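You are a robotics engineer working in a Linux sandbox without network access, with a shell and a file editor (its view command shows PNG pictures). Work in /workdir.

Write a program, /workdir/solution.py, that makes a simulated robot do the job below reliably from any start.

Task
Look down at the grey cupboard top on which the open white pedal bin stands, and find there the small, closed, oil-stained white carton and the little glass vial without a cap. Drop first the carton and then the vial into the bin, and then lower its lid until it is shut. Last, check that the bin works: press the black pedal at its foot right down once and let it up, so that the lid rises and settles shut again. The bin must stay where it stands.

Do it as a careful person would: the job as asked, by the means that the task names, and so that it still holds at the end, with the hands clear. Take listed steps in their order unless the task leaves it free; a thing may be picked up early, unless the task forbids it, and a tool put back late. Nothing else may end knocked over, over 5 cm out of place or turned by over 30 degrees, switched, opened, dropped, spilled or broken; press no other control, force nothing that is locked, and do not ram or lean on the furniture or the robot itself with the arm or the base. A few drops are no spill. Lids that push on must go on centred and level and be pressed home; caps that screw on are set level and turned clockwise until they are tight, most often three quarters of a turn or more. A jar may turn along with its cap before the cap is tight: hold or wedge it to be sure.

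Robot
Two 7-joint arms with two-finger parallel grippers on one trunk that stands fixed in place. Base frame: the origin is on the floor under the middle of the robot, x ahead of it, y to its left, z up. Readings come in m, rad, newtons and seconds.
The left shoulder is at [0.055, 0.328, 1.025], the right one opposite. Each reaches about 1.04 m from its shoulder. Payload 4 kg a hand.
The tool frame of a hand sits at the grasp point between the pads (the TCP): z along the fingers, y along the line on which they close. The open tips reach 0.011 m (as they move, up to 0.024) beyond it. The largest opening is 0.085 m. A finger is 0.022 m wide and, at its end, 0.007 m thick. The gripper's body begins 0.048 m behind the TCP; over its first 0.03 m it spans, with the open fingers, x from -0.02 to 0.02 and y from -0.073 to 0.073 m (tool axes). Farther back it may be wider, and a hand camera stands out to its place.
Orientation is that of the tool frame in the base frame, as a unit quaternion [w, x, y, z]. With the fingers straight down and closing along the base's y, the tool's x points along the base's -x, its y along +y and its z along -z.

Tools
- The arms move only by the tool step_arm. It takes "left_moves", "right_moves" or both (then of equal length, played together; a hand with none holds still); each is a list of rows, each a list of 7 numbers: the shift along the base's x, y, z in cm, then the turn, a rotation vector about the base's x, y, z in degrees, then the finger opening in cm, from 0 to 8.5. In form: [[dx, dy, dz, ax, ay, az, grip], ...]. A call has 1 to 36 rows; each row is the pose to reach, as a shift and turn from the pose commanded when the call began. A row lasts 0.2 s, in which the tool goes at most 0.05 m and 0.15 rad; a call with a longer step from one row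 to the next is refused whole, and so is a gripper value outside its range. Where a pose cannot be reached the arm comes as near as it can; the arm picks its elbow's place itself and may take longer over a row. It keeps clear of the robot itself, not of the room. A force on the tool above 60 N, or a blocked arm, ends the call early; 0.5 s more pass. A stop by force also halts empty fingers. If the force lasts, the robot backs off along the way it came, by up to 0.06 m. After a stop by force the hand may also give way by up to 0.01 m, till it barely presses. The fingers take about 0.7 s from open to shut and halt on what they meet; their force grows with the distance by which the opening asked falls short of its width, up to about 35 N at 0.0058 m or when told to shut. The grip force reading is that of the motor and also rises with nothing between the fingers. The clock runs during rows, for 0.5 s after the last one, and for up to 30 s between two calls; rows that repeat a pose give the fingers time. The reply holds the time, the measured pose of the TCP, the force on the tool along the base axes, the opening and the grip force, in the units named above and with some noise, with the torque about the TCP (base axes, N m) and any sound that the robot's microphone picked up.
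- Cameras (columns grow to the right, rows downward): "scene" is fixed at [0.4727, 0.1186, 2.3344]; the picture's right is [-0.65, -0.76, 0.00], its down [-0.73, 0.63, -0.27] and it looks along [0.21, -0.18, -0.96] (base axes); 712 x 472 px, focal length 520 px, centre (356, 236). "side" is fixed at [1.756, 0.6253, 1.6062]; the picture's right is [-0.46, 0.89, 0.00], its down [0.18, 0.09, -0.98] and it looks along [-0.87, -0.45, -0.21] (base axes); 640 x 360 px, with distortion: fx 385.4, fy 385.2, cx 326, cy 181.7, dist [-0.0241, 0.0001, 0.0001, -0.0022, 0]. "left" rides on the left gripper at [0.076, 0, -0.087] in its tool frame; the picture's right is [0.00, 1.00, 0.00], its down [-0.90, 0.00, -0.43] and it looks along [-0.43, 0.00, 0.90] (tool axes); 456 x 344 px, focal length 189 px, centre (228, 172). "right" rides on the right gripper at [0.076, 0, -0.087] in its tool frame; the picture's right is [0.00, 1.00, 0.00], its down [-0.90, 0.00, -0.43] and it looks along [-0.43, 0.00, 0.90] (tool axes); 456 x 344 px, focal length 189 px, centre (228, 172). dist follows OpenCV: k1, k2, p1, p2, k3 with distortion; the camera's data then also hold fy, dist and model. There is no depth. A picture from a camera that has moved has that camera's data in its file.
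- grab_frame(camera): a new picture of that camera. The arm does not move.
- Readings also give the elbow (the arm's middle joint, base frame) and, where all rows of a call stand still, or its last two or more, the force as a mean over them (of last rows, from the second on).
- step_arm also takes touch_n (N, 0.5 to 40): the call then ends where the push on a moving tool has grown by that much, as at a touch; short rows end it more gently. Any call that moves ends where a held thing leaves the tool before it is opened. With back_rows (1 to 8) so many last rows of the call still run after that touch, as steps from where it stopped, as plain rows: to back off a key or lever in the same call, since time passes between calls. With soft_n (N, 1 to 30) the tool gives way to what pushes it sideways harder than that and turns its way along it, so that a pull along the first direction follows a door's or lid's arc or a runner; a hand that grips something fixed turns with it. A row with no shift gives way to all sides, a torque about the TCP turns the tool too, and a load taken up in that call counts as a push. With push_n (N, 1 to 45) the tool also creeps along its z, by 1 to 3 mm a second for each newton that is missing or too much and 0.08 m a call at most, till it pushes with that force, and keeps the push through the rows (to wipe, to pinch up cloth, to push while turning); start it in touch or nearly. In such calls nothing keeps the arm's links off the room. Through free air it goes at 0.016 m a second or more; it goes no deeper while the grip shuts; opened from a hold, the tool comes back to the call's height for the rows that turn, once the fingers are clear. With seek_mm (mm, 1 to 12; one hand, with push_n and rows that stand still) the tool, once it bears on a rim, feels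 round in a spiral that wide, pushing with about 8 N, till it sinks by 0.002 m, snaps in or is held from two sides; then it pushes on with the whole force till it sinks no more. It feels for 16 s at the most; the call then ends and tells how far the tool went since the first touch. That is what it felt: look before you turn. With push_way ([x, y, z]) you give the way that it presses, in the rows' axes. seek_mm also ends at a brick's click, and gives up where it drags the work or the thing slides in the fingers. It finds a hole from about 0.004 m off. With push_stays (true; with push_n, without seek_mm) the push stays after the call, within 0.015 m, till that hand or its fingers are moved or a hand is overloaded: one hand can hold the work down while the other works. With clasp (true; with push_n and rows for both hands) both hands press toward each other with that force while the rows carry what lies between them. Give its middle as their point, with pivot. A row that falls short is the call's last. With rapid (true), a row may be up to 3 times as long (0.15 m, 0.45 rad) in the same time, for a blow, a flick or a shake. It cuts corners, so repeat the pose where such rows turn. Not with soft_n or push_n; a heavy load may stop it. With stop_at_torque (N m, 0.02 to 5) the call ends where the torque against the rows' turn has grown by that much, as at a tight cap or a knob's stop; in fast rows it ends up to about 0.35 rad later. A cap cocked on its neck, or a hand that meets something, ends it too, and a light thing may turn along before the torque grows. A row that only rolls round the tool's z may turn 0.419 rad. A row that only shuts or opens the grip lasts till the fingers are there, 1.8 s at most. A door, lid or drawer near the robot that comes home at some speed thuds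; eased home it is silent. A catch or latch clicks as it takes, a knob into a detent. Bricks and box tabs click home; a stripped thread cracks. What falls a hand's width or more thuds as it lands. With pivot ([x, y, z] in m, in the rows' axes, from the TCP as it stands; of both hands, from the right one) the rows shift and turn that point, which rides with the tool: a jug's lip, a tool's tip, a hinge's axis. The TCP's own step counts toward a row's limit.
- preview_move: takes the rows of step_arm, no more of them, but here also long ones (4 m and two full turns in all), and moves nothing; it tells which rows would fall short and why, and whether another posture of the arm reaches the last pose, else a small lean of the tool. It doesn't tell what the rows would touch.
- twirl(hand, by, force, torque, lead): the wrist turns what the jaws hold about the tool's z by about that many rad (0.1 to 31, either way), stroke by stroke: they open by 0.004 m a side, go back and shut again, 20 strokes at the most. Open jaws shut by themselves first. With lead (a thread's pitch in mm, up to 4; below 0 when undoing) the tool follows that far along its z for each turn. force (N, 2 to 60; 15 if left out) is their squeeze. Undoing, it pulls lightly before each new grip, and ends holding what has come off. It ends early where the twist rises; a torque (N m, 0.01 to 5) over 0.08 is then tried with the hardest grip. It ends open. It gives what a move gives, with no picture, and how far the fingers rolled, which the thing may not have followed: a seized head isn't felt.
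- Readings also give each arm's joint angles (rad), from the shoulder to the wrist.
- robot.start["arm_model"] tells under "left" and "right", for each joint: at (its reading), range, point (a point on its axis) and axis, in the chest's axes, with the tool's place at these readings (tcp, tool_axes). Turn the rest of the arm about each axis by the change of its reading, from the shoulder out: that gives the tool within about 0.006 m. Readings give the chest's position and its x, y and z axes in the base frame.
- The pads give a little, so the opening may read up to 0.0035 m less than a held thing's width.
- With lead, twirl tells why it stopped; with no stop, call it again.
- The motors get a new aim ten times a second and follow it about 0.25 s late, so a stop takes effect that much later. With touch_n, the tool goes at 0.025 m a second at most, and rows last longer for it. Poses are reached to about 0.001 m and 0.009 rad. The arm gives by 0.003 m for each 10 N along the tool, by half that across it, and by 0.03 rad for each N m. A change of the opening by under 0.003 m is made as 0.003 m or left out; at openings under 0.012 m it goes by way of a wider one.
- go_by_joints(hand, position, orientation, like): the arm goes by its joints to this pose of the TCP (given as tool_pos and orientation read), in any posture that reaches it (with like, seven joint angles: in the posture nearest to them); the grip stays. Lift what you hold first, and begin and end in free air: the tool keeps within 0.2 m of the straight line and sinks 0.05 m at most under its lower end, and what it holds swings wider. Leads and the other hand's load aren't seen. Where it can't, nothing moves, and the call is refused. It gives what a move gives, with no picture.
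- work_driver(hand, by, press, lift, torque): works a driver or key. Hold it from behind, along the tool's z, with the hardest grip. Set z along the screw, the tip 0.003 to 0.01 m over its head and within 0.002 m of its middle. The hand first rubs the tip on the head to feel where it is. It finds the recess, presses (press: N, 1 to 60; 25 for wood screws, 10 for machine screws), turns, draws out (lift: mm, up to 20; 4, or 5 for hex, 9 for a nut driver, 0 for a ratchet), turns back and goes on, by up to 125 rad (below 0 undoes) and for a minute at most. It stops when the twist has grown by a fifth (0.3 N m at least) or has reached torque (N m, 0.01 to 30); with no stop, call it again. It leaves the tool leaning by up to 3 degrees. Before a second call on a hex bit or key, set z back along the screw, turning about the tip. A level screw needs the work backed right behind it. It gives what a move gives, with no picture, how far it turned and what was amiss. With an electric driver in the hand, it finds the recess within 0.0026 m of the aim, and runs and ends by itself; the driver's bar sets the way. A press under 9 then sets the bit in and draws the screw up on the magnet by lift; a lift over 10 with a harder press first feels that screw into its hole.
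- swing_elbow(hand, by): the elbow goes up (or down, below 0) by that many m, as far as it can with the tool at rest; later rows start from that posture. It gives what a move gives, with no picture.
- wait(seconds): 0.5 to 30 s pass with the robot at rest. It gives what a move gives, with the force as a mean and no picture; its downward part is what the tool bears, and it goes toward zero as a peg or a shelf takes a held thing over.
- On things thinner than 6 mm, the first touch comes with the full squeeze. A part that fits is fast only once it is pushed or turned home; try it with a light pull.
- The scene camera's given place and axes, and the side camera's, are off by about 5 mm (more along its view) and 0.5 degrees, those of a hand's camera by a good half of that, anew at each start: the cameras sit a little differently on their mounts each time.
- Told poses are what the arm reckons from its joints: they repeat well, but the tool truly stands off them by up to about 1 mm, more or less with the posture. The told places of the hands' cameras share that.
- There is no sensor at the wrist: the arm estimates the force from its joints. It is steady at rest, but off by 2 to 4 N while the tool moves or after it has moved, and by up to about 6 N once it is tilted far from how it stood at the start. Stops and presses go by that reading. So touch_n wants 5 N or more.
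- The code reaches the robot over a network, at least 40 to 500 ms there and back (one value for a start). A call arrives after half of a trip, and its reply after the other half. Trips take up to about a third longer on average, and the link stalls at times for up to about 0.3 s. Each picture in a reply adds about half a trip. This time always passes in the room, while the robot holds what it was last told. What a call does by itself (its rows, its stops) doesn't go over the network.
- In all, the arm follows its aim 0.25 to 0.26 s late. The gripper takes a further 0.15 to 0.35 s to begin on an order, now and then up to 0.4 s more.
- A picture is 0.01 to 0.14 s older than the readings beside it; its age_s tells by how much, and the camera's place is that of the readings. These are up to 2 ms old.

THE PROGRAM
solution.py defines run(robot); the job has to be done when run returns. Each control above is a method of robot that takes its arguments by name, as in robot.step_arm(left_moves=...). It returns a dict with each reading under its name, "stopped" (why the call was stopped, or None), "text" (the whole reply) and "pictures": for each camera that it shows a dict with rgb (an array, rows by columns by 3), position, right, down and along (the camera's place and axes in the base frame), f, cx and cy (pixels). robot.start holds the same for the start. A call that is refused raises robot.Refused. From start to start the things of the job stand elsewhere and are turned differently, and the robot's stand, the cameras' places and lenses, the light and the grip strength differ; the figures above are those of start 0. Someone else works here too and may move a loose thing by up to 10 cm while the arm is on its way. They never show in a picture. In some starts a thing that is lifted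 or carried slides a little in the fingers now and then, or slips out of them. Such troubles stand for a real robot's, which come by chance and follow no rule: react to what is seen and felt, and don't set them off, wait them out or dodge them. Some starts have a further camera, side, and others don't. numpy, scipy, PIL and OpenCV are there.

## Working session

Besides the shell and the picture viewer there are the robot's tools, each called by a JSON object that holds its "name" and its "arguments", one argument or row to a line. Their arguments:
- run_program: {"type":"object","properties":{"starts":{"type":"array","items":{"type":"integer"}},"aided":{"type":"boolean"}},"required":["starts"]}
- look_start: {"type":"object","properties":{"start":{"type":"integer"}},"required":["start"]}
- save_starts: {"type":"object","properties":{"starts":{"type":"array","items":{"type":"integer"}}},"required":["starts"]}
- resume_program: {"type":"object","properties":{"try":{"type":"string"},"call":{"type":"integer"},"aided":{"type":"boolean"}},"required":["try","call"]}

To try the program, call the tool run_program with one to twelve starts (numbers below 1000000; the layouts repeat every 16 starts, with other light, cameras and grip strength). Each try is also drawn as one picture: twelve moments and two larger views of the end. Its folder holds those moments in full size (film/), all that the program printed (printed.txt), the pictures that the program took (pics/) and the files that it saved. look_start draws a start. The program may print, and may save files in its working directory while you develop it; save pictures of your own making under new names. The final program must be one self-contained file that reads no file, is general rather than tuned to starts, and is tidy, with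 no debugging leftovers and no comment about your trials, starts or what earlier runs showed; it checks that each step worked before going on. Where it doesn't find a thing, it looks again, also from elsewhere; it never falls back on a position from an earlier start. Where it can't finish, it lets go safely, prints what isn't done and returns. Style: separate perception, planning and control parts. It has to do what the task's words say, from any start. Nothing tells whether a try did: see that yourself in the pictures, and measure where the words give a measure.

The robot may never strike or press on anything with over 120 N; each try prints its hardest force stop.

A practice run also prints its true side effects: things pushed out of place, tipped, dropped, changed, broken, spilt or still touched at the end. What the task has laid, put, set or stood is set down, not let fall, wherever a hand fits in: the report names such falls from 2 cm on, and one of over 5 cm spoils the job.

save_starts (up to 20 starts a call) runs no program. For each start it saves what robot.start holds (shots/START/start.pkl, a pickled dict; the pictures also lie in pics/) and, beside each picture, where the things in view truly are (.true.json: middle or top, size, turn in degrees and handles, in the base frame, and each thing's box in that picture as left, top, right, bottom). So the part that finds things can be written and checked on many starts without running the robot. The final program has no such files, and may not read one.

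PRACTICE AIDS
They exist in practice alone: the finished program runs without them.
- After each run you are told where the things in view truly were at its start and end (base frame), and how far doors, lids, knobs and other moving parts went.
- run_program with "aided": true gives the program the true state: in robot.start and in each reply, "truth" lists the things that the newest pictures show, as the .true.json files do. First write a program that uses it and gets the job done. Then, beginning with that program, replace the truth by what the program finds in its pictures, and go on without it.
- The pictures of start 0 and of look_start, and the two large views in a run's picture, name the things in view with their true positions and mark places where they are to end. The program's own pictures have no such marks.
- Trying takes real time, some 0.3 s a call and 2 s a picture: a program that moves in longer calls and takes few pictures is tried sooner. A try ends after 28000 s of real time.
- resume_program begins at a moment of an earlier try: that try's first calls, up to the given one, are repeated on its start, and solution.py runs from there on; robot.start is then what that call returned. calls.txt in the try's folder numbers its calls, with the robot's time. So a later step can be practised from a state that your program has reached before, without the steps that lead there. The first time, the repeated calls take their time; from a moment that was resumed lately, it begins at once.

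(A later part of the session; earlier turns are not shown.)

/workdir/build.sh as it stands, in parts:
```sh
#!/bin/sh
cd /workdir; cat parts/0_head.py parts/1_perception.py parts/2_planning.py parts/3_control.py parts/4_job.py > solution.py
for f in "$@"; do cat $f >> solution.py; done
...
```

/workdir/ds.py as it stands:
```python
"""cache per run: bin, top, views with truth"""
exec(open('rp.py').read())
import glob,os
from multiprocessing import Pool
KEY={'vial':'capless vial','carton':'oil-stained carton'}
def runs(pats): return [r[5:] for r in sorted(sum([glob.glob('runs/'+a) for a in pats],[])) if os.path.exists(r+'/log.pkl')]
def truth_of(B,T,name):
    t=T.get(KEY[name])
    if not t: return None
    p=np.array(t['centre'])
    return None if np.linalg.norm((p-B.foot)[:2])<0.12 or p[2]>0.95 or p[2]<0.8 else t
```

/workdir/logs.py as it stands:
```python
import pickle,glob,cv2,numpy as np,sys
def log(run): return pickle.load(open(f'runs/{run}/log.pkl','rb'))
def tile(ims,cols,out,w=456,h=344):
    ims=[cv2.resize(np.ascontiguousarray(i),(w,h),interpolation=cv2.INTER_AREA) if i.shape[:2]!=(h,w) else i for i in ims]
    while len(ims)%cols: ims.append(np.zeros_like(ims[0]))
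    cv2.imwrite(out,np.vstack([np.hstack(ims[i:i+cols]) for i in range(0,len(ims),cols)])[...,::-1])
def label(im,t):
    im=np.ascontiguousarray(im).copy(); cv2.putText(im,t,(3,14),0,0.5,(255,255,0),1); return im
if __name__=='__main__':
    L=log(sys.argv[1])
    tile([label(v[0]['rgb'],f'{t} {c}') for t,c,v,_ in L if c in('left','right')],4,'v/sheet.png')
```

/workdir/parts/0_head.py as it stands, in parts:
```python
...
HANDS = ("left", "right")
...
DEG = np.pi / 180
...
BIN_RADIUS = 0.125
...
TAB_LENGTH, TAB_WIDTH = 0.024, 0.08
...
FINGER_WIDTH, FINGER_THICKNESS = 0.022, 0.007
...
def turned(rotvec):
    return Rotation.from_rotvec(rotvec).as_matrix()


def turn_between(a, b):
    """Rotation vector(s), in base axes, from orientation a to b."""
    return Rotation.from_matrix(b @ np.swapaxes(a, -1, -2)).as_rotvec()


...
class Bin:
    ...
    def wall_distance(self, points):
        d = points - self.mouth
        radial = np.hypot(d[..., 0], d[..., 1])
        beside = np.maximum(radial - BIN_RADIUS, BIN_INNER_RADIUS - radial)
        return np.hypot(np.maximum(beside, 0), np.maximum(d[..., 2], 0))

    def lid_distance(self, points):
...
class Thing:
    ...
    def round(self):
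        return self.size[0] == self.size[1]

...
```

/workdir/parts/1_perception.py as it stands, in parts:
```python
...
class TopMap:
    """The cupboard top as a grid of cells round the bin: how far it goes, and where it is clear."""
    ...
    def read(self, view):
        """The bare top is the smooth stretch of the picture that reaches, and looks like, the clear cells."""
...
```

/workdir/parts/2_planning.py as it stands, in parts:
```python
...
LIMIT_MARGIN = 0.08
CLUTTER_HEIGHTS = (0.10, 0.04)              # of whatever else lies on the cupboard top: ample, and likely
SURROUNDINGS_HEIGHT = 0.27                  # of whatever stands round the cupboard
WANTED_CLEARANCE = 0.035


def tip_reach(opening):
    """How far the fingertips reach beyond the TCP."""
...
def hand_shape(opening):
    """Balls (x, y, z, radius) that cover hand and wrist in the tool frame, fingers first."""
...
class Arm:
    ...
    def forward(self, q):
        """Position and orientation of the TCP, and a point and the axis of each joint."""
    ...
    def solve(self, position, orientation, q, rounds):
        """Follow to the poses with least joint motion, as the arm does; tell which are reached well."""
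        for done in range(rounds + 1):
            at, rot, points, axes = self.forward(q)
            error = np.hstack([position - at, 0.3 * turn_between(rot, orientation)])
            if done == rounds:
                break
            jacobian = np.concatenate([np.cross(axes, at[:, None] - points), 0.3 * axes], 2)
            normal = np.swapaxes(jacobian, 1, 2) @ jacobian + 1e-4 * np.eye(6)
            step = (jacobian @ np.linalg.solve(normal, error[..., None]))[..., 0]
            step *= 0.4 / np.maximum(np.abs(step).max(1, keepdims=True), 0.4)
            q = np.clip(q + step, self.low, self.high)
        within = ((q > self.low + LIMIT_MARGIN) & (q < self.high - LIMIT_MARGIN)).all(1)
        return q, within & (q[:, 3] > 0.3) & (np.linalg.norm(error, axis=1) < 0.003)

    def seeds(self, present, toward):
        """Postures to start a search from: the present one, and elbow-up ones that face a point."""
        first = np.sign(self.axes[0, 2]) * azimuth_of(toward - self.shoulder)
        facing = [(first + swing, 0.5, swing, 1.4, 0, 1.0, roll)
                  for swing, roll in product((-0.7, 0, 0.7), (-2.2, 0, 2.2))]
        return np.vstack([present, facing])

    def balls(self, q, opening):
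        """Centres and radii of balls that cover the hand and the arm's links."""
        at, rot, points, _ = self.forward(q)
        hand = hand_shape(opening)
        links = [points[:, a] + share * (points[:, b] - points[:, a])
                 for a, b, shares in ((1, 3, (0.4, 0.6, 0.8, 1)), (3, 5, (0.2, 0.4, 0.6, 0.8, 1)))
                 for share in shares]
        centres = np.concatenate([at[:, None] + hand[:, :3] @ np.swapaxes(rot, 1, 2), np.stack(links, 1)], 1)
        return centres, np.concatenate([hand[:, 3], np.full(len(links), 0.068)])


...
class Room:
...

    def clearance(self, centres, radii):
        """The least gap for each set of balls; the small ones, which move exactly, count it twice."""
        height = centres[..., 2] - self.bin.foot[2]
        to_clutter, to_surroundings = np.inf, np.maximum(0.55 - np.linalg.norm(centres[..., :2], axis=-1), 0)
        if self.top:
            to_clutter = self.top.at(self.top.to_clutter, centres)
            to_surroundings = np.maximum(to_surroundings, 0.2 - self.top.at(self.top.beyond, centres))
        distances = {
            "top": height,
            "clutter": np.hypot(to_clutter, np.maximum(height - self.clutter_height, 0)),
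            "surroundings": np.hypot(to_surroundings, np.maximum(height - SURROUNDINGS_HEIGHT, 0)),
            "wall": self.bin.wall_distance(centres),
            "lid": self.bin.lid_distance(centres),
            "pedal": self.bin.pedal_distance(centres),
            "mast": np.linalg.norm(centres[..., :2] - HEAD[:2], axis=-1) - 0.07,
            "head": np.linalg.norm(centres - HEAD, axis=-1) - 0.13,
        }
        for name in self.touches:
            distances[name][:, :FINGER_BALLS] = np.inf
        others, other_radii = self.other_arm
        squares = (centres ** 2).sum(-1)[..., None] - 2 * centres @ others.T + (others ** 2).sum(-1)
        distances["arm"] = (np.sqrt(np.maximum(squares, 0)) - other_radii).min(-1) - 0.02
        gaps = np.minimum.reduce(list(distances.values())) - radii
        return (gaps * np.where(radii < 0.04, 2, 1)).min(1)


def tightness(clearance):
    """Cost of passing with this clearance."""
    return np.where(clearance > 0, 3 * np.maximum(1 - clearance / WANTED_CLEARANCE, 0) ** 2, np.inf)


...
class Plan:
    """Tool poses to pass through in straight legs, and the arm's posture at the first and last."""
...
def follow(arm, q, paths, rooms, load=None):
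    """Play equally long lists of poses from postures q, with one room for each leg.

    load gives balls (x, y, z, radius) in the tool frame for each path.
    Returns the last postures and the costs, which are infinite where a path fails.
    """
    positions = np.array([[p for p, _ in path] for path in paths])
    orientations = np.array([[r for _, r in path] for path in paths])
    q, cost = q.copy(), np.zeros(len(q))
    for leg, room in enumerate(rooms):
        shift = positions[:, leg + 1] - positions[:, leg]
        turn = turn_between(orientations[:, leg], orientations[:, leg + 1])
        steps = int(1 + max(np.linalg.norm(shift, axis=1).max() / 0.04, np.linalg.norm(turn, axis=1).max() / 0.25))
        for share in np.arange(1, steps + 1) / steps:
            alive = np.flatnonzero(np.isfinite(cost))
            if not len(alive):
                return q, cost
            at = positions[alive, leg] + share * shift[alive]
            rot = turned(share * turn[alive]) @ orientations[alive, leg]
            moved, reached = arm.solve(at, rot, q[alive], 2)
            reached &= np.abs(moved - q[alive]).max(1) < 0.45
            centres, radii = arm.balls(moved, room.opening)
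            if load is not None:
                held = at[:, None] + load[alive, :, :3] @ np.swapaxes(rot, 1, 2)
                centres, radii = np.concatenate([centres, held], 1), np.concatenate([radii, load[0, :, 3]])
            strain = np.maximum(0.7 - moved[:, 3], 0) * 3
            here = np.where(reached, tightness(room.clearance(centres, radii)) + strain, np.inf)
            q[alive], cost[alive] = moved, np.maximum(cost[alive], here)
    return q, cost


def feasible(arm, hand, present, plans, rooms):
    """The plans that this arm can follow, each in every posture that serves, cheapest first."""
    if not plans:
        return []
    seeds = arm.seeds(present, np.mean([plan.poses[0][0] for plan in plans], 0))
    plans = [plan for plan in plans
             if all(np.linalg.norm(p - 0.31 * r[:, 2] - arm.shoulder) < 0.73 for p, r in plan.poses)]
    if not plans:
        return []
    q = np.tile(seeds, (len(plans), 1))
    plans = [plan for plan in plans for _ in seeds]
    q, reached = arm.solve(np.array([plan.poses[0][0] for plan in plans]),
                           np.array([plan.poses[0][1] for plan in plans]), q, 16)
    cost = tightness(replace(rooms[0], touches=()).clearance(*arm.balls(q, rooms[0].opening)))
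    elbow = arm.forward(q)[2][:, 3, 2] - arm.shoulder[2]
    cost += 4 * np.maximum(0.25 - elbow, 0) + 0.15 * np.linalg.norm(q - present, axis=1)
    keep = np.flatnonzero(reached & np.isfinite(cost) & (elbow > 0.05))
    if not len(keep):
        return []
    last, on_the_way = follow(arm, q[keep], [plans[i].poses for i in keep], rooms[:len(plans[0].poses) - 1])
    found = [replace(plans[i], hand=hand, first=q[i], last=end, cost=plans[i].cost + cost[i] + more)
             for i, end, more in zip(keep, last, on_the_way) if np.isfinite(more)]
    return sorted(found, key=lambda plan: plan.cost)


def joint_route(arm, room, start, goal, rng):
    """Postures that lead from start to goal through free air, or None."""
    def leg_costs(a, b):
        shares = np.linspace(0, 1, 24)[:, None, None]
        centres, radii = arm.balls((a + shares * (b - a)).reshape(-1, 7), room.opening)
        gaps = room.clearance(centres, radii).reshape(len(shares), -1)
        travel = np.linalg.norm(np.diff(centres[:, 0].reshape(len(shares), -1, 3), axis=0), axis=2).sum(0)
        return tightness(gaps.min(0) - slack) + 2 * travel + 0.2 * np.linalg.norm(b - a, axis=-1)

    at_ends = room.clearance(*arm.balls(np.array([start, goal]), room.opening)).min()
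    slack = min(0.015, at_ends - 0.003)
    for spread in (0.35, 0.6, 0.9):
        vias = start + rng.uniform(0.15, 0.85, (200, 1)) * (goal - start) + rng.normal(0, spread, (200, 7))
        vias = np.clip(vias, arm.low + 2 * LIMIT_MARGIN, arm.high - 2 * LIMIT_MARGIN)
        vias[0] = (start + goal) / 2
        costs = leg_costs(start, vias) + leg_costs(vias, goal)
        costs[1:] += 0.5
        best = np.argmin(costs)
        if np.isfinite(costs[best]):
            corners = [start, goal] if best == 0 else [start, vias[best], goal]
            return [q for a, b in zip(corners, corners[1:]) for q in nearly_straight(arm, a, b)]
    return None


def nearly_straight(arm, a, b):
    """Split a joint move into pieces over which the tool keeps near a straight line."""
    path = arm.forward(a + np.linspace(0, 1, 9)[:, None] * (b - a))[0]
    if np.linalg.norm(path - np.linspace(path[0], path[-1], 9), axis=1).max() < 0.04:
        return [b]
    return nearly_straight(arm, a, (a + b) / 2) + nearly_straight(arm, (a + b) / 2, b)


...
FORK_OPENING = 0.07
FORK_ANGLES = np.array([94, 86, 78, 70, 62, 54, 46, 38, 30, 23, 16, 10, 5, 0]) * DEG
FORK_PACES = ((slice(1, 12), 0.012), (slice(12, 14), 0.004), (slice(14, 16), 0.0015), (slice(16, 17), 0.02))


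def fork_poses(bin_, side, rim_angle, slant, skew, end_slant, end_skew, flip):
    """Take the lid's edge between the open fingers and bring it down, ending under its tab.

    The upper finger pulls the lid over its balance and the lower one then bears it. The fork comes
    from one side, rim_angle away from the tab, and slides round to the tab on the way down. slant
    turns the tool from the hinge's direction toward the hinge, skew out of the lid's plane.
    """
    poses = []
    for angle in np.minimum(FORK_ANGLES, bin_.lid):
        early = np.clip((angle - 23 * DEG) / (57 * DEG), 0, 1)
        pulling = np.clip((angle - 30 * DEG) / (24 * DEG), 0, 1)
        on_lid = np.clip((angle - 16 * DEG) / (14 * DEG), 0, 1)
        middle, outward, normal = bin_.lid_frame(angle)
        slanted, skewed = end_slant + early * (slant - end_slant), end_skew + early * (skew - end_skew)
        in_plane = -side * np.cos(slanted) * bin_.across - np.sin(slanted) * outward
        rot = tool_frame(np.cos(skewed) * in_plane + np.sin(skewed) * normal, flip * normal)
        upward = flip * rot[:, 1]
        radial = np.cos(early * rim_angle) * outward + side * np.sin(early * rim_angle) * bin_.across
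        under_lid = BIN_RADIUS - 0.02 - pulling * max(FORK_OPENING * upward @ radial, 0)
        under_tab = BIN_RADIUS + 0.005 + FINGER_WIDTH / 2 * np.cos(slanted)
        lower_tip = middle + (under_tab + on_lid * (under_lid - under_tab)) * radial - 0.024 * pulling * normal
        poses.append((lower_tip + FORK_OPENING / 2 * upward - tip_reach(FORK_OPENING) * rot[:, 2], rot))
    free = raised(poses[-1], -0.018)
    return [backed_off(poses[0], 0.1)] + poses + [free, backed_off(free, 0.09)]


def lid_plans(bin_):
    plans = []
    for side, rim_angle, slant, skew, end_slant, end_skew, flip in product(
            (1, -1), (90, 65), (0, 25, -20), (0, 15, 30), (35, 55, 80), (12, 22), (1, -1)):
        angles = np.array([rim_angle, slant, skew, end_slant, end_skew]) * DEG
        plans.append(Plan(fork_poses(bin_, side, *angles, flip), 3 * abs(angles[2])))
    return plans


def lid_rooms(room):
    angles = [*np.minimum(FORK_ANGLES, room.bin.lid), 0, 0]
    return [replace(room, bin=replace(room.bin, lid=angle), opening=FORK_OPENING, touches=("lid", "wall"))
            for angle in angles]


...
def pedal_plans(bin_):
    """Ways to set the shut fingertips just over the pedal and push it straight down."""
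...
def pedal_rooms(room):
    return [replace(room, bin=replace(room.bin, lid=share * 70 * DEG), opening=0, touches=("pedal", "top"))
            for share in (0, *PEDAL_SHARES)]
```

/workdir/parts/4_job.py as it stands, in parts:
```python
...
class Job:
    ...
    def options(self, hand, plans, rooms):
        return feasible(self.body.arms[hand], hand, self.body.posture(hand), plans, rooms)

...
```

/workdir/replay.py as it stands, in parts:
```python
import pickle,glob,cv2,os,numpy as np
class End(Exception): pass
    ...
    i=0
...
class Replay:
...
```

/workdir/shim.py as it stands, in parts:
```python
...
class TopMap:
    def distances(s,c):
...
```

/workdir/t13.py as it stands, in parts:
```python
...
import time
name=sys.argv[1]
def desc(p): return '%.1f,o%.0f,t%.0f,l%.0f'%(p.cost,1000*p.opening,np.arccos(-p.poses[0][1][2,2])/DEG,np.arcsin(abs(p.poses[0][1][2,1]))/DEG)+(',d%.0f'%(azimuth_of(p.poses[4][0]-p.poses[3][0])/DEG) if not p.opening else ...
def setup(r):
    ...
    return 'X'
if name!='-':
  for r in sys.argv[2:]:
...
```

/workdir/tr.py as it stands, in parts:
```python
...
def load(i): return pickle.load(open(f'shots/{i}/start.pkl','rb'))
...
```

```bash
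cd /workdir; cp -r parts parts_v3; python3 - <<'E'
import pickle,numpy as np
D=pickle.load(open('D.pkl','rb'))
print([(d[7],d[8][5].round(2),d[9][5].round(2),d[10][5].round(2)) for d in D if d[8][5]*d[9][5]<0])
def sub(p,a,b):
    s=open(p).read(); assert s.count(a)==1,(p,a); open(p,'w').write(s.replace(a,b))
P='parts/2_planning.py'
sub(P,'''    def clearance(self, centres, radii):
        """The least gap for each set of balls; the small ones, which move exactly, count it twice."""
''','''    def gaps(self, centres, radii):
        """From each obstacle to each ball of each set; the small balls, which move exactly, count theirs twice."""
''')
sub(P,'''        gaps = np.minimum.reduce(list(distances.values())) - radii
        return (gaps * np.where(radii < 0.04, 2, 1)).min(1)
''','''        return (np.array(list(distances.values())) - radii) * np.where(radii < 0.04, 2, 1)

    def clearance(self, centres, radii):
        return self.gaps(centres, radii).min((0, 2))
''')
sub(P,'''    """Postures that lead from start to goal through free air, or None."""
    def leg_costs(a, b):
        shares = np.linspace(0, 1, 24)[:, None, None]
        centres, radii = arm.balls((a + shares * (b - a)).reshape(-1, 7), room.opening)
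        gaps = room.clearance(centres, radii).reshape(len(shares), -1)
        travel = np.linalg.norm(np.diff(centres[:, 0].reshape(len(shares), -1, 3), axis=0), axis=2).sum(0)
        return tightness(gaps.min(0) - slack) + 2 * travel + 0.2 * np.linalg.norm(b - a, axis=-1)

    at_ends = room.clearance(*arm.balls(np.array([start, goal]), room.opening)).min()
    slack = min(0.015, at_ends - 0.003)
    for spread in (0.35, 0.6, 0.9):
        vias = start + rng.uniform(0.15, 0.85, (200, 1)) * (goal - start) + rng.normal(0, spread, (200, 7))
        vias = np.clip(vias, arm.low + 2 * LIMIT_MARGIN, arm.high - 2 * LIMIT_MARGIN)
        vias[0] = (start + goal) / 2
        costs = leg_costs(start, vias) + leg_costs(vias, goal)
        costs[1:] += 0.5
        best = np.argmin(costs)
        if np.isfinite(costs[best]):
            corners = [start, goal] if best == 0 else [start, vias[best], goal]
            return [q for a, b in zip(corners, corners[1:]) for q in nearly_straight(arm, a, b)]
    return None
''','''    """Postures that lead from start to goal through free air, or None.

    Only a ball that is close to an obstacle at one end may stay under the margin from it, and only near that end.
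    """
    def leg_costs(a, b, count):
        q = (a + np.linspace(0, 1, count)[:, None, None] * (b - a)).reshape(-1, 7)
        centres, radii = arm.balls(q, room.opening)
        near_ends = [gaps - 0.003 + 0.03 * np.linalg.norm(q - end, axis=1, keepdims=True) for end, gaps in ends]
        spare = room.gaps(centres, radii) - np.minimum(np.minimum(*near_ends), ROUTE_MARGIN)
        tight = tightness(spare.min((0, 2))).reshape(count, -1)
        travel = np.linalg.norm(np.diff(centres[:, 0].reshape(count, -1, 3), axis=0), axis=2).sum(0)
        return tight.max(0) + 2 * tight.mean(0) + 2 * travel + 0.2 * np.linalg.norm(b - a, axis=-1)

    ends, halfway = [(end, room.gaps(*arm.balls(end[None], room.opening))) for end in (start, goal)], (start + goal) / 2
    for spread in (0.35, 0.6, 0.9):
        vias = start + rng.uniform(0.15, 0.85, (200, 1)) * (goal - start) + rng.normal(0, spread, (200, 7))
        vias = np.vstack([halfway, np.clip(vias, arm.low + 2 * LIMIT_MARGIN, arm.high - 2 * LIMIT_MARGIN)])
        for count in (16, 100):
            costs = leg_costs(start, vias, count) + leg_costs(vias, goal, count) + 0.5 * (vias != halfway).any(1)
            vias = vias[np.argsort(costs)[:10]]
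        if np.isfinite(costs.min()):
            corners = [start, goal] if (vias[0] == halfway).all() else [start, vias[0], goal]
            return [q for a, b in zip(corners, corners[1:]) for q in nearly_straight(arm, a, b)]
    return None
''')
sub(P,'''WANTED_CLEARANCE = 0.035
''','''WANTED_CLEARANCE = 0.035
ROUTE_MARGIN = 0.015                        # kept on top of that in moves by the joints
ELBOW, WRIST = 3, 5                         # among the joints
''')
sub(P,'''    Returns the last postures and the costs, which are infinite where a path fails.
''','''    Returns the last postures and the costs, which are infinite where a path fails. It also fails where the wrist
    passes through straight, since the arm may there swing its elbow anywhere.
''')
sub(P,'''            reached &= np.abs(moved - q[alive]).max(1) < 0.45
''','''            reached &= (np.abs(moved - q[alive]).max(1) < 0.45) & (moved[:, WRIST] * q[alive, WRIST] > 0)
''')
sub(P,'''            strain = np.maximum(0.7 - moved[:, 3], 0) * 3
''','''            strain = 3 * np.maximum(0.7 - moved[:, ELBOW], 0) + 5 * np.maximum(0.45 - np.abs(moved[:, WRIST]), 0)
''')
sub(P,"(q[:, 3] > 0.3)","(q[:, ELBOW] > 0.3)")
sub(P,"arm.forward(q)[2][:, 3, 2]","arm.forward(q)[2][:, ELBOW, 2]")
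sub(P,"((1, 3, (0.4, 0.6, 0.8, 1)), (3, 5, (0.2, 0.4, 0.6, 0.8, 1)))","((1, ELBOW, (0.4, 0.6, 0.8, 1)), (ELBOW, WRIST, (0.2, 0.4, 0.6, 0.8, 1)))")
sub(P,"FINGER_WIDTH / 2 * np.cos(slanted)","FINGER_WIDTH / 2 * abs(np.cos(slanted))")
sub(P,"(35, 55, 80), (12, 22)","(35, 55, 80, 105, 125), (12, 22)")
E
cat > t40.py <<'E'
exec(open('ds.py').read())
exec(open('t13.py').read().split("if name!='-'")[0].split("name=sys.argv[1]")[1])
import time,collections
par=list(product((1, -1), (90, 65), (0, 25, -20), (0, 15, 30), (35, 55, 80,105,125), (12, 22), (1, -1)))
byl={}
for r in runs(['01[5-9]*','02*','035*']): byl[int(r.split('start')[1])%16]=r
def one(l):
    B,top,V,job=setup(byl[l]); out='%2d %s %.0f'%(l,B.foot[:2],B.heading/DEG)
    for h in HANDS:
        room=job.room(h); L=lid_plans(B); ids={id(p.poses):k for k,p in enumerate(L)}; t=time.time()
        ps=job.options(h,L,lid_rooms(room))
        out+=' | %s %d'%(h[0],len({id(p.poses) for p in ps}))+(' %.1f %s %s %.0fs'%(ps[0].cost,par[ids[id(ps[0].poses)]],ps[0].last.round(1),time.time()-t) if ps else '')
    job.bin=B=replace(B,lid=0.0)
    for h in HANDS:
        ps=job.options(h,pedal_plans(B),pedal_rooms(job.room(h)))
        out+=' | P%s %d'%(h[0],len({id(p.poses) for p in ps}))+(' %.1f'%ps[0].cost if ps else '')
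    return out
with Pool(2) as P:
    for o in P.imap(one,sorted(byl)): print(o,flush=True)
E
OMP_NUM_THREADS=1 python3 t40.py
```

```text
[('027_start113#110', np.float64(-0.32), np.float64(0.03), np.float64(0.03)), ('028_start166#59', np.float64(-0.07), np.float64(0.38), np.float64(0.37))]
 0 [ 0.693 -0.02 ] 136 | l 4 3.9 (1, 90, -20, 30, 35, 22, -1) [ 1.   0.7 -0.2  2.2  2.   2.  -1.2] 0s | r 27 2.1 (1, 90, 25, 0, 35, 22, 1) [ 0.8  0.7 -0.5  2.1  2.4  2.  -1.1] 2s | Pl 24 1.7 | Pr 10 2.3
 1 [ 0.682 -0.362] 135 | l 0 | r 1 4.3 (1, 90, 0, 0, 80, 12, 1) [ 0.8  0.5 -0.3  2.1  1.7  1.9 -1. ] 3s | Pl 18 1.9 | Pr 17 1.7multiprocessing.pool.RemoteTraceback: 
"""
Traceback (most recent call last):
  File "/workdir/t40.py", line 8, in one
    B,top,V,job=setup(byl[l]); out='%2d %s %.0f'%(l,B.foot[:2],B.heading/DEG)
                ~~~~~^^^^^^^^
  File "<string>", line 4, in setup
  File "<string>", line 15, in views_of
  File "4_job", line 88, in survey
  File "4_job", line 64, in park
  File "4_job", line 40, in begin
  File "3_control", line 101, in travel
  File "3_control", line 25, in call
  File "/workdir/replay.py", line 20, in f
    if m!=n: raise End(f'diverged at {s.i}: {n} for {m}')
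             ^^^^^^^^^^^^^^^^^^^^^^^^^^^^^^^^^^^^^^^^^^^^
replay.End: diverged at 9: go_by_joints for grab_frame
"""

The above exception was the direct cause of the following exception:

Traceback (most recent call last):
  File "/workdir/t40.py", line 19, in <module>
    for o in P.imap(one,sorted(byl)): print(o,flush=True)
             ~~~~~~^^^^^^^^^^^^^^^^^
replay.End: diverged at 9: go_by_joints for grab_frame
```

```bash
cd /workdir; sed 's#parts/#parts_v3/#' rp.py > rp3.py; cat > t41.py <<'E'
exec(open('ds.py').read().replace('rp.py','rp3.py'))
byl={}
for r in runs(['01[5-9]*','02*','035*']): byl[int(r.split('start')[1])%16]=r
exec(open('t13.py').read().split("if name!='-'")[0].split("name=sys.argv[1]")[1])
def one(l):
    B,top,V,job=setup(byl[l]); st=Replay(byl[l]).start
    return l,(B.foot,B.heading,{k:(v if k not in('bin','cupboard') else None) for k,v in vars(top).items()},job.parked,job.body.state,st)
with Pool(2) as P: L=dict(P.map(one,sorted(byl),1))
pickle.dump(L,open('L.pkl','wb')); print({l:(v[0][:2].round(2),round(v[1]/DEG)) for l,v in L.items()})
E
OMP_NUM_THREADS=1 python3 t41.py
cat > lay.py <<'E'
exec(open('ds.py').read())
import time,collections,types
L=pickle.load(open('L.pkl','rb'))
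def job_of(l):
    foot,heading,tv,parked,state,st=L[l]
    job=Job(types.SimpleNamespace(start=st)); job.bin=Bin(foot,heading); top=TopMap.__new__(TopMap); vars(top).update(tv); top.bin=job.bin
    job.top=top; job.parked=dict(parked); job.body.state=state; return job
E
cat > t40.py <<'E'
exec(open('lay.py').read())
par=list(product((1, -1), (90, 65), (0, 25, -20), (0, 15, 30), (35, 55, 80,105,125), (-24,-12,0,12, 22), (1, -1)))
def one(l):
    job=job_of(l); B=job.bin; out='%2d %s %.0f'%(l,B.foot[:2].round(2),B.heading/DEG)
    Ls=[Plan(fork_poses(B,p[0],*(np.array(p[1:6])*DEG),p[6]),3*abs(p[3])*DEG) for p in par]; ids={id(p.poses):k for k,p in enumerate(Ls)}
    for h in HANDS:
        ps=job.options(h,Ls,lid_rooms(job.room(h))); out+=' |'+h[0]
        for es in (-24,-12,0,12,22):
            s=[p for p in ps if par[ids[id(p.poses)]][5]==es]; out+=' %d'%len({id(p.poses) for p in s})+('(%.1f)'%s[0].cost if s else '')
        if ps: out+=' '+str(par[ids[id(ps[0].poses)]])
    return out
with Pool(2) as P:
    for o in P.imap(one,sorted(L)): print(o,flush=True)
E
OMP_NUM_THREADS=1 python3 t40.py
```

```text
{0: (array([ 0.69, -0.02]), 136), 1: (array([ 0.68, -0.36]), 135), 2: (array([0.64, 0.08]), 135), 3: (array([ 0.68, -0.07]), 134), 4: (array([ 0.68, -0.02]), 134), 5: (array([ 0.67, -0.22]), 168), 6: (array([ 0.68, -0.1 ]), 134), 7: (array([0.65, 0.08]), 135), 8: (array([ 0.68, -0.07]), 134), 9: (array([ 0.66, -0.02]), 134), 10: (array([ 0.68, -0.01]), 135), 11: (array([ 0.7 , -0.38]), 91), 12: (array([ 0.68, -0.04]), 135), 13: (array([0.71, 0.28]), 136), 14: (array([ 0.72, -0.07]), 135), 15: (array([0.63, 0.14]), 136)}
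 0 [ 0.69 -0.02] 136 |l 0 0 0 2(4.0) 2(3.9) (1, 90, -20, 30, 35, 22, -1) |r 9(2.8) 5(3.0) 5(2.6) 12(2.4) 15(2.1) (1, 90, 25, 0, 35, 22, 1)
 1 [ 0.68 -0.36] 135 |l 0 0 0 0 0 |r 19(2.5) 5(4.1) 2(3.5) 1(4.3) 0 (1, 90, -20, 15, 55, -24, -1)
 2 [0.64 0.08] 135 |l 12(3.4) 0 9(3.4) 0 0 (1, 90, -20, 30, 55, -24, -1) |r 0 0 5(2.6) 15(2.4) 18(2.5) (1, 90, 25, 0, 35, 12, 1)
 3 [ 0.68 -0.07] 134 |l 0 0 0 0 0 |r 9(2.0) 5(3.0) 3(2.6) 14(2.7) 13(2.6) (1, 90, -20, 0, 55, -24, 1)
 4 [ 0.68 -0.02] 134 |l 0 0 4(4.4) 4(3.9) 1(4.8) (1, 90, -20, 30, 35, 12, -1) |r 9(2.9) 5(3.0) 5(2.6) 15(2.4) 21(2.2) (1, 90, 25, 0, 35, 22, 1)
 5 [ 0.67 -0.22] 168 |l 0 0 3(4.2) 2(3.8) 3(3.7) (-1, 90, -20, 30, 35, 22, 1) |r 14(3.4) 0 8(4.1) 0 0 (1, 90, -20, 30, 55, -24, -1)
 6 [ 0.68 -0.1 ] 134 |l 0 0 0 0 0 |r 14(2.1) 6(3.0) 3(2.6) 15(2.4) 15(2.3) (1, 90, 0, 0, 55, -24, 1)
 7 [0.65 0.08] 135 |l 10(3.5) 0 10(3.5) 9(3.1) 0 (1, 90, -20, 15, 35, 12, -1) |r 0 0 5(2.6) 15(2.4) 22(2.4) (1, 90, 25, 0, 55, 22, 1)
 8 [ 0.68 -0.07] 134 |l 0 0 0 0 0 |r 8(2.2) 5(3.0) 4(2.6) 15(2.6) 17(2.4) (1, 90, 0, 0, 55, -24, 1)
 9 [ 0.66 -0.02] 134 |l 0 0 4(4.4) 4(3.9) 1(4.8) (1, 90, -20, 30, 35, 12, -1) |r 9(2.3) 5(3.0) 7(2.6) 13(2.4) 17(2.0) (1, 90, 25, 0, 35, 22, 1)
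10 [ 0.68 -0.01] 135 |l 0 0 4(4.4) 4(3.9) 1(4.8) (1, 90, -20, 30, 35, 12, -1) |r 9(2.9) 5(3.0) 5(2.6) 15(2.4) 20(2.2) (1, 90, 25, 0, 35, 22, 1)
11 [ 0.7  -0.38] 91 |l 0 0 0 0 0 |r 0 8(3.0) 16(2.6) 24(2.4) 24(2.0) (1, 90, 25, 0, 35, 22, 1)
12 [ 0.68 -0.04] 135 |l 0 0 0 0 0 |r 9(2.3) 5(3.0) 4(2.6) 13(2.4) 17(2.4) (1, 90, 0, 0, 55, -24, 1)
13 [0.71 0.28] 136 |l 20(1.8) 4(3.3) 1(2.9) 0 0 (1, 90, -20, 0, 55, -24, 1) |r 0 0 0 0 0
14 [ 0.72 -0.07] 135 |l 0 0 0 0 0 |r 12(2.3) 5(3.0) 6(2.5) 12(2.4) 18(2.3) (1, 90, 25, 0, 55, 22, 1)
15 [0.63 0.14] 136 |l 20(2.7) 2(4.8) 12(3.8) 0 0 (1, 90, -20, 15, 55, -24, 1) |r 0 0 6(2.6) 16(2.4) 17(2.0) (1, 90, 25, 0, 35, 22, 1)
```

```bash
cd /workdir; python3 - <<'E'
def sub(p,a,b):
    s=open(p).read(); assert s.count(a)==1,(p,a); open(p,'w').write(s.replace(a,b))
P='parts/2_planning.py'
sub(P,'''        under_tab = BIN_RADIUS + 0.005 + FINGER_WIDTH / 2 * abs(np.cos(slanted))
        lower_tip = middle + (under_tab + on_lid * (under_lid - under_tab)) * radial - 0.024 * pulling * normal
''','''        corner = FINGER_WIDTH / 2 * abs(np.cos(slanted))
        from_middle = on_lid * under_lid + (1 - on_lid) * (BIN_RADIUS + 0.005 + corner)
        finger_rise = -np.tan(skewed) * (BIN_RADIUS + TAB_LENGTH + corner - from_middle) / np.sin(end_slant)
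        lower_tip = middle + from_middle * radial - max(0.024 * pulling, (1 - pulling) * finger_rise) * normal
''')
sub(P,'''            strain = 3 * np.maximum(0.7 - moved[:, ELBOW], 0) + 5 * np.maximum(0.45 - np.abs(moved[:, WRIST]), 0)
            here = np.where(reached, tightness(room.clearance(centres, radii)) + strain, np.inf)
''','''            here = np.where(reached, tightness(room.clearance(centres, radii)) + arm.strain(moved), np.inf)
''')
sub(P,'''    def seeds(self, present, toward):''','''    def strain(self, q):
        """Cost of postures with the elbow or the wrist nearly straight, or a joint near its limit."""
        to_limit = np.minimum(q - self.low, self.high - q).min(1)
        return 3 * np.maximum([0.7 - q[:, ELBOW], 0.5 - np.abs(q[:, WRIST]), 0.3 - to_limit], 0).sum(0)

    def seeds(self, present, toward):''')
E
cat > t42.py <<'E'
exec(open('lay.py').read())
par=list(product((1, -1), (90, 65,45), (0, 25, -20), (0, 15, 30), (35, 55, 80,105,125), (-36,-24,-12,0,12, 22), (1, -1)))
grid=[(L[l][0][0],L[l][0][1],L[l][1]/DEG) for l in sorted(L)]+list(product((0.63,0.73),(-0.4,-0.15,0.1,0.32),(90,135,180,225)))
def one(g):
    job=job_of(0); job.top=None; B=job.bin=Bin(np.array([g[0],g[1],0.86]),g[2]*DEG)
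    Ls=[Plan(fork_poses(B,p[0],*(np.array(p[1:6])*DEG),p[6]),3*abs(p[3])*DEG) for p in par]; ids={id(p.poses):k for k,p in enumerate(Ls)}
    C=np.full(len(par),np.inf)
    for h in HANDS:
        for p in job.options(h,Ls,lid_rooms(job.room(h))): k=ids[id(p.poses)]; C[k]=min(C[k],p.cost)
    return C
with Pool(2) as P: C=np.array(P.map(one,grid,1))
pickle.dump((par,grid,C),open('C.pkl','wb'))
E
OMP_NUM_THREADS=1 python3 t42.py; cat > t43.py <<'E'
import pickle,numpy as np
par,grid,C=pickle.load(open('C.pkl','rb')); P=np.array(par)
for g,c in zip(grid,C): print('%.2f %.2f %3.0f'%g,np.isfinite(c).sum(),'%.1f'%c.min(),par[c.argmin()],'old:%d'%np.isfinite(c[(P[:,1]>50)&(P[:,4]<90)&(P[:,5]>0)]).sum())
for j in range(1,6): print({int(v):(int(np.isfinite(C[:,P[:,j]==v]).any(1).sum()),int((C[:,P[:,j]==v].min(1)<C.min(1)+0.3).sum())) for v in np.unique(P[:,j])})
E
python3 t43.py
```

```text
Still running in the background as job /tmp/bash_jobs.1000/73c5dbcb17b8 (pid 8726).
```

```bash
cat /tmp/bash_jobs.1000/73c5dbcb17b8/stdout /tmp/bash_jobs.1000/73c5dbcb17b8/stderr
```

```text
0.69 -0.02 136 50 2.0 (1, 90, 25, 0, 35, -12, 1) old:23
0.68 -0.36 135 17 3.6 (1, 65, -20, 15, 35, -12, -1) old:1
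0.64 0.08 135 85 2.0 (1, 90, 25, 0, 35, -12, 1) old:38
0.68 -0.07 134 51 2.0 (1, 90, 25, 0, 35, -12, 1) old:27
0.68 -0.02 134 65 2.0 (1, 90, 25, 0, 35, -12, 1) old:36
0.67 -0.22 168 32 3.8 (1, 90, 0, 30, 35, -12, -1) old:5
0.68 -0.10 134 56 2.0 (1, 90, 25, 0, 35, -12, 1) old:30
0.65 0.08 135 100 2.0 (1, 90, 25, 0, 35, -12, 1) old:47
0.68 -0.07 134 54 2.0 (1, 90, 25, 0, 35, -12, 1) old:31
0.66 -0.02 134 62 2.0 (1, 90, 25, 0, 35, -12, 1) old:33
0.68 -0.01 135 63 2.0 (1, 90, 25, 0, 35, -12, 1) old:35
0.70 -0.38  91 38 2.1 (1, 90, 25, 0, 35, -12, 1) old:0
0.68 -0.04 135 53 2.0 (1, 90, 25, 0, 35, -12, 1) old:29
0.71 0.28 136 19 2.7 (1, 90, 0, 0, 35, -12, -1) old:0
0.72 -0.07 135 34 2.1 (1, 90, 25, 0, 35, -12, 1) old:12
0.63 0.14 136 103 2.0 (1, 90, 25, 0, 35, 22, 1) old:43
0.63 -0.40  90 39 2.2 (1, 90, 0, 0, 35, -12, -1) old:0
0.63 -0.40 135 21 3.0 (1, 90, 0, 15, 35, -12, -1) old:0
0.63 -0.40 180 29 4.0 (-1, 90, 0, 30, 35, -12, 1) old:4
0.63 -0.40 225 26 2.1 (-1, 90, 25, 0, 35, -12, -1) old:0
0.63 -0.15  90 41 2.0 (1, 90, 25, 0, 35, -12, 1) old:0
0.63 -0.15 135 28 2.1 (1, 90, 25, 0, 35, -12, 1) old:4
0.63 -0.15 180 36 3.3 (-1, 90, 0, 15, 35, -12, -1) old:9
0.63 -0.15 225 110 2.0 (-1, 90, 25, 0, 35, -12, -1) old:48
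0.63 0.10  90 34 2.8 (1, 65, -20, 0, 35, -12, 1) old:0
0.63 0.10 135 89 2.0 (1, 90, 25, 0, 35, -12, 1) old:36
0.63 0.10 180 35 3.3 (1, 90, 0, 15, 35, -12, 1) old:0
0.63 0.10 225 61 2.0 (-1, 90, 25, 0, 35, -12, -1) old:28
0.63 0.32  90 22 2.2 (1, 90, 25, 0, 35, -12, 1) old:0
0.63 0.32 135 28 2.6 (1, 90, 0, 0, 35, -12, -1) old:0
0.63 0.32 180 19 3.7 (1, 90, 0, 30, 35, -12, 1) old:9
0.63 0.32 225 12 3.0 (-1, 90, 25, 15, 35, -12, 1) old:0
0.73 -0.40  90 43 2.2 (1, 90, 25, 0, 35, -12, 1) old:0
0.73 -0.40 135 12 3.3 (1, 90, 0, 15, 35, -12, 1) old:0
0.73 -0.40 180 0 inf (1, 90, 0, 0, 35, -36, 1) old:0
0.73 -0.40 225 16 2.6 (-1, 90, 0, 0, 35, -12, -1) old:0
0.73 -0.15  90 13 2.9 (1, 90, 25, 0, 35, 0, 1) old:0
0.73 -0.15 135 27 2.1 (1, 90, 25, 0, 35, -12, 1) old:7
0.73 -0.15 180 18 4.4 (-1, 65, -20, 30, 35, -12, 1) old:4
0.73 -0.15 225 49 2.7 (-1, 90, 25, 0, 35, 0, -1) old:0
0.73 0.10  90 41 2.3 (1, 90, 25, 0, 35, -12, 1) old:0
0.73 0.10 135 40 2.0 (1, 90, 25, 0, 35, -12, 1) old:0
0.73 0.10 180 30 4.0 (1, 90, 0, 30, 35, -12, -1) old:6
0.73 0.10 225 36 2.1 (-1, 90, 25, 0, 35, -12, -1) old:10
0.73 0.32  90 20 2.1 (1, 90, 25, 0, 35, -12, 1) old:0
0.73 0.32 135 18 3.2 (1, 90, 0, 0, 80, -12, 1) old:0
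0.73 0.32 180 0 inf (1, 90, 0, 0, 35, -36, 1) old:0
0.73 0.32 225 14 3.7 (-1, 90, 0, 0, 80, -12, -1) old:0
{45: (43, 0), 65: (46, 5), 90: (46, 46)}
{-20: (45, 6), 0: (45, 31), 25: (34, 31)}
{0: (38, 36), 15: (42, 8), 30: (46, 6)}
{35: (46, 46), 55: (16, 0), 80: (31, 3), 105: (0, 0), 125: (0, 0)}
{-36: (0, 0), -24: (22, 0), -12: (46, 46), 0: (40, 2), 12: (24, 2), 22: (17, 5)}
```

```bash
cd /workdir; cat > t44.py <<'E'
exec(open('lay.py').read())
B=Bin(np.array([0.68,0,0.86]),180*DEG)
H=hand_shape(FORK_OPENING)
def handgaps(p):
    P=fork_poses(B,1,*(np.array(p)*DEG),1); ang=[*FORK_ANGLES,0,0]; worst=(9,)
    for leg,(a,b) in enumerate(zip(P,P[1:])):
        for s in (0.5,1):
            at=a[0]+s*(b[0]-a[0]); rot=turned(s*turn_between(a[1],b[1]))@a[1]; c=(at+H[:,:3]@rot.T)[8:]
            for nm,an in (('end',ang[leg]),('true',ang[leg] if s==1 or leg==0 else (ang[leg]+ang[leg-1])/2)):
                if nm!=MODE: continue
                b2=replace(B,lid=an)
                for what,d in (('lid',b2.lid_distance(c)),('wall',b2.wall_distance(c))):
                    g=d-H[8:,3]; worst=min(worst,(g.min(),what,round(an/DEG),int(g.argmin()+8)))
    return '%3.0f %s@%d#%d'%(worst[0]*1000,*worst[1:])
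for MODE in ('end','true'):
  for rim,sl,sk in ((90,0,0),(90,25,0),(90,-20,30),(65,0,15)):
    print(MODE,rim,sl,sk)
    for es in (35,55,80,105): print('  ',es,' | '.join(handgaps((rim,sl,sk,es,ek)) for ek in (-24,-12,0,12,22)))
E
python3 t44.py
```

```text
end 90 0 0
   35  -1 lid@23#15 |   3 lid@16#9 |   1 lid@16#9 |   2 lid@16#9 |   5 lid@23#13
   55  -2 lid@23#9 |  -2 lid@23#9 |  -5 lid@23#9 |  -3 lid@23#9 |   3 lid@23#9
   80  -1 lid@30#9 |   1 lid@30#9 |  -0 lid@30#9 |   0 lid@30#9 |  -1 lid@30#13
   105  -2 lid@30#9 |  -4 lid@30#9 |  -6 lid@30#9 |  -5 lid@30#9 |  -2 lid@30#15
end 90 25 0
   35  -1 lid@23#15 |   3 lid@16#9 |   1 lid@16#9 |   2 lid@16#9 |   4 lid@23#13
   55  -2 lid@30#13 |  -2 lid@23#9 |  -5 lid@23#9 |  -3 lid@23#9 |   3 lid@23#9
   80   0 lid@30#9 |  -2 lid@30#9 |  -3 lid@30#9 |  -2 lid@30#9 |  -2 lid@30#13
   105  -3 lid@38#9 |  -4 lid@30#9 |  -6 lid@30#9 |  -4 lid@30#9 |  -2 lid@30#15
end 90 -20 30
   35  -1 lid@23#15 |   3 lid@16#9 |   1 lid@16#9 |   2 lid@16#9 |   5 lid@23#13
   55  -2 lid@23#9 |  -3 lid@23#9 |  -5 lid@23#9 |  -2 lid@23#9 |   4 lid@23#13
   80  -0 lid@30#9 |   1 lid@30#9 |   2 lid@30#9 |   3 lid@30#13 |  -1 lid@30#13
   105  -4 lid@30#9 |  -6 lid@30#9 |  -7 lid@30#9 |  -1 lid@30#9 |  -4 lid@30#13
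end 65 0 15
   35  -1 lid@23#15 |   2 lid@23#9 |  -0 lid@23#9 |   1 lid@23#9 |   2 lid@23#13
   55  -4 lid@30#13 |  -4 lid@23#9 |  -6 lid@23#9 |  -3 lid@23#9 |   2 lid@23#15
   80  -2 lid@30#9 |  -4 lid@30#9 |  -6 lid@30#9 |  -3 lid@30#9 |  -3 lid@30#13
   105  -1 lid@38#9 |  -2 lid@30#9 |  -4 lid@30#9 |  -4 lid@38#13 |  -3 lid@30#15
true 90 0 0
   35  -1 lid@23#15 |   4 lid@26#13 |   3 lid@23#9 |   6 lid@23#15 |  10 lid@23#15
   55  -1 lid@30#13 |   3 lid@26#9 |   3 lid@26#9 |   5 lid@30#13 |   8 lid@30#13
   80  -1 lid@30#9 |   1 lid@30#9 |   2 lid@30#9 |   3 lid@34#13 |   7 lid@30#15
   105  -2 lid@34#9 |   1 lid@34#9 |  -0 lid@38#13 |   1 lid@38#13 |   7 lid@34#13
true 90 25 0
   35  -2 lid@26#13 |   3 lid@26#13 |   3 lid@23#9 |   6 lid@23#15 |  10 lid@26#13
   55  -2 lid@30#13 |   2 lid@30#13 |   3 lid@26#9 |   3 lid@30#13 |   7 lid@30#13
   80   0 lid@30#9 |   2 lid@30#9 |   1 lid@34#13 |   1 lid@34#13 |   6 lid@30#15
   105  -3 lid@38#9 |   1 lid@38#13 |  -2 lid@38#13 |   1 lid@38#13 |   7 lid@34#15
true 90 -20 30
   35  -1 lid@23#15 |   4 lid@23#9 |   3 lid@23#9 |   6 lid@23#15 |  10 lid@23#15
   55   2 lid@26#9 |   3 lid@26#9 |   5 lid@26#9 |   6 lid@23#15 |  11 lid@23#15
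   80  -0 lid@30#9 |   1 lid@30#9 |   3 lid@34#13 |   5 lid@30#15 |  10 lid@30#13
   105  -0 lid@34#9 |   1 lid@34#13 |   0 lid@34#13 |   5 lid@34#13 |  10 lid@30#15
true 65 0 15
   35  -4 lid@26#13 |   2 lid@26#13 |   3 lid@23#9 |   5 lid@26#13 |   9 lid@26#13
   55  -4 lid@30#13 |   0 lid@30#13 |   1 lid@30#13 |   1 lid@30#13 |   7 lid@30#13
   80  -1 lid@34#9 |   2 lid@30#15 |   1 lid@34#13 |   1 lid@30#15 |   6 lid@30#15
   105  -1 lid@38#9 |   2 lid@42#13 |   1 lid@34#15 |   4 lid@34#15 |   9 lid@34#15
```

```bash
cd /workdir; python3 - <<'E'
def sub(p,a,b):
    s=open(p).read(); assert s.count(a)==1,(p,a); open(p,'w').write(s.replace(a,b))
P='parts/2_planning.py'
sub(P,'''FORK_ANGLES = np.array([94, 86, 78, 70, 62, 54, 46, 38, 30, 23, 16, 10, 5, 0]) * DEG
FORK_PACES = ((slice(1, 12), 0.012), (slice(12, 14), 0.004), (slice(14, 16), 0.0015), (slice(16, 17), 0.02))
''','''FORK_ANGLES = np.array([*range(94, 9, -6), 5, 0]) * DEG
FORK_PACES = ((slice(1, -5), 0.012), (slice(-5, -3), 0.004), (slice(-3, -1), 0.0015), (slice(-1, None), 0.02))
''')
sub(P,'''        on_lid = np.clip((angle - 16 * DEG) / (14 * DEG), 0, 1)
''','''        on_lid = np.clip((early * rim_angle - 6 * DEG) / (14 * DEG), 0, 1)
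''')
sub(P,'''        under_lid = BIN_RADIUS - 0.02 - pulling * max(FORK_OPENING * upward @ radial, 0)
''','''        under_lid = BIN_RADIUS - 0.014 - pulling * (0.006 + max(FORK_OPENING * upward @ radial, 0))
''')
E
sed -i "s/for MODE in ('end','true')/for MODE in ('true',)/" t44.py; python3 t44.py
```

```text
true 90 0 0
   35   4 lid@0#15 |  10 lid@0#15 |  12 lid@0#15 |  13 lid@19#15 |  16 lid@13#15
   55  14 lid@0#15 |  18 lid@0#15 |  20 lid@31#9 |  21 lid@25#15 |  22 lid@31#13
   80  10 lid@34#9 |  12 lid@34#9 |  12 lid@34#13 |  12 lid@34#13 |  14 lid@34#13
   105   3 lid@37#9 |   6 lid@37#13 |   5 lid@37#13 |   5 lid@37#13 |   9 lid@37#13
true 90 25 0
   35   4 lid@0#15 |  10 lid@0#15 |  12 lid@0#15 |  13 lid@19#15 |  16 lid@13#15
   55  14 lid@0#15 |  17 lid@31#9 |  19 lid@31#9 |  19 lid@34#13 |  21 lid@34#13
   80   8 lid@34#9 |  10 lid@34#9 |  11 lid@37#13 |  11 lid@37#13 |  13 lid@34#13
   105   1 lid@37#9 |   2 lid@40#13 |   2 lid@40#13 |   4 lid@40#13 |   9 lid@40#13
true 90 -20 30
   35   4 lid@0#15 |  10 lid@0#15 |  12 lid@0#15 |  13 lid@19#15 |  16 lid@13#15
   55  14 lid@0#15 |  17 lid@88#14 |  17 lid@88#14 |  17 lid@88#14 |  17 lid@79#14
   80  13 lid@34#9 |  14 lid@34#13 |  13 lid@34#13 |  14 lid@34#13 |  17 lid@88#14
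   105   7 lid@34#9 |   6 lid@37#13 |   6 lid@37#13 |  10 lid@37#13 |  15 lid@37#13
true 65 0 15
   35   4 lid@0#15 |  10 lid@0#15 |  12 lid@0#15 |  13 lid@19#15 |  16 lid@13#15
   55  14 lid@0#15 |  18 lid@0#15 |  21 lid@31#9 |  21 lid@19#15 |  20 lid@61#14
   80  12 lid@37#9 |  13 lid@40#13 |  13 lid@37#13 |  14 lid@37#13 |  17 lid@37#13
   105   6 lid@40#13 |   5 lid@40#13 |   5 lid@40#13 |   8 lid@40#13 |  13 lid@40#13
```

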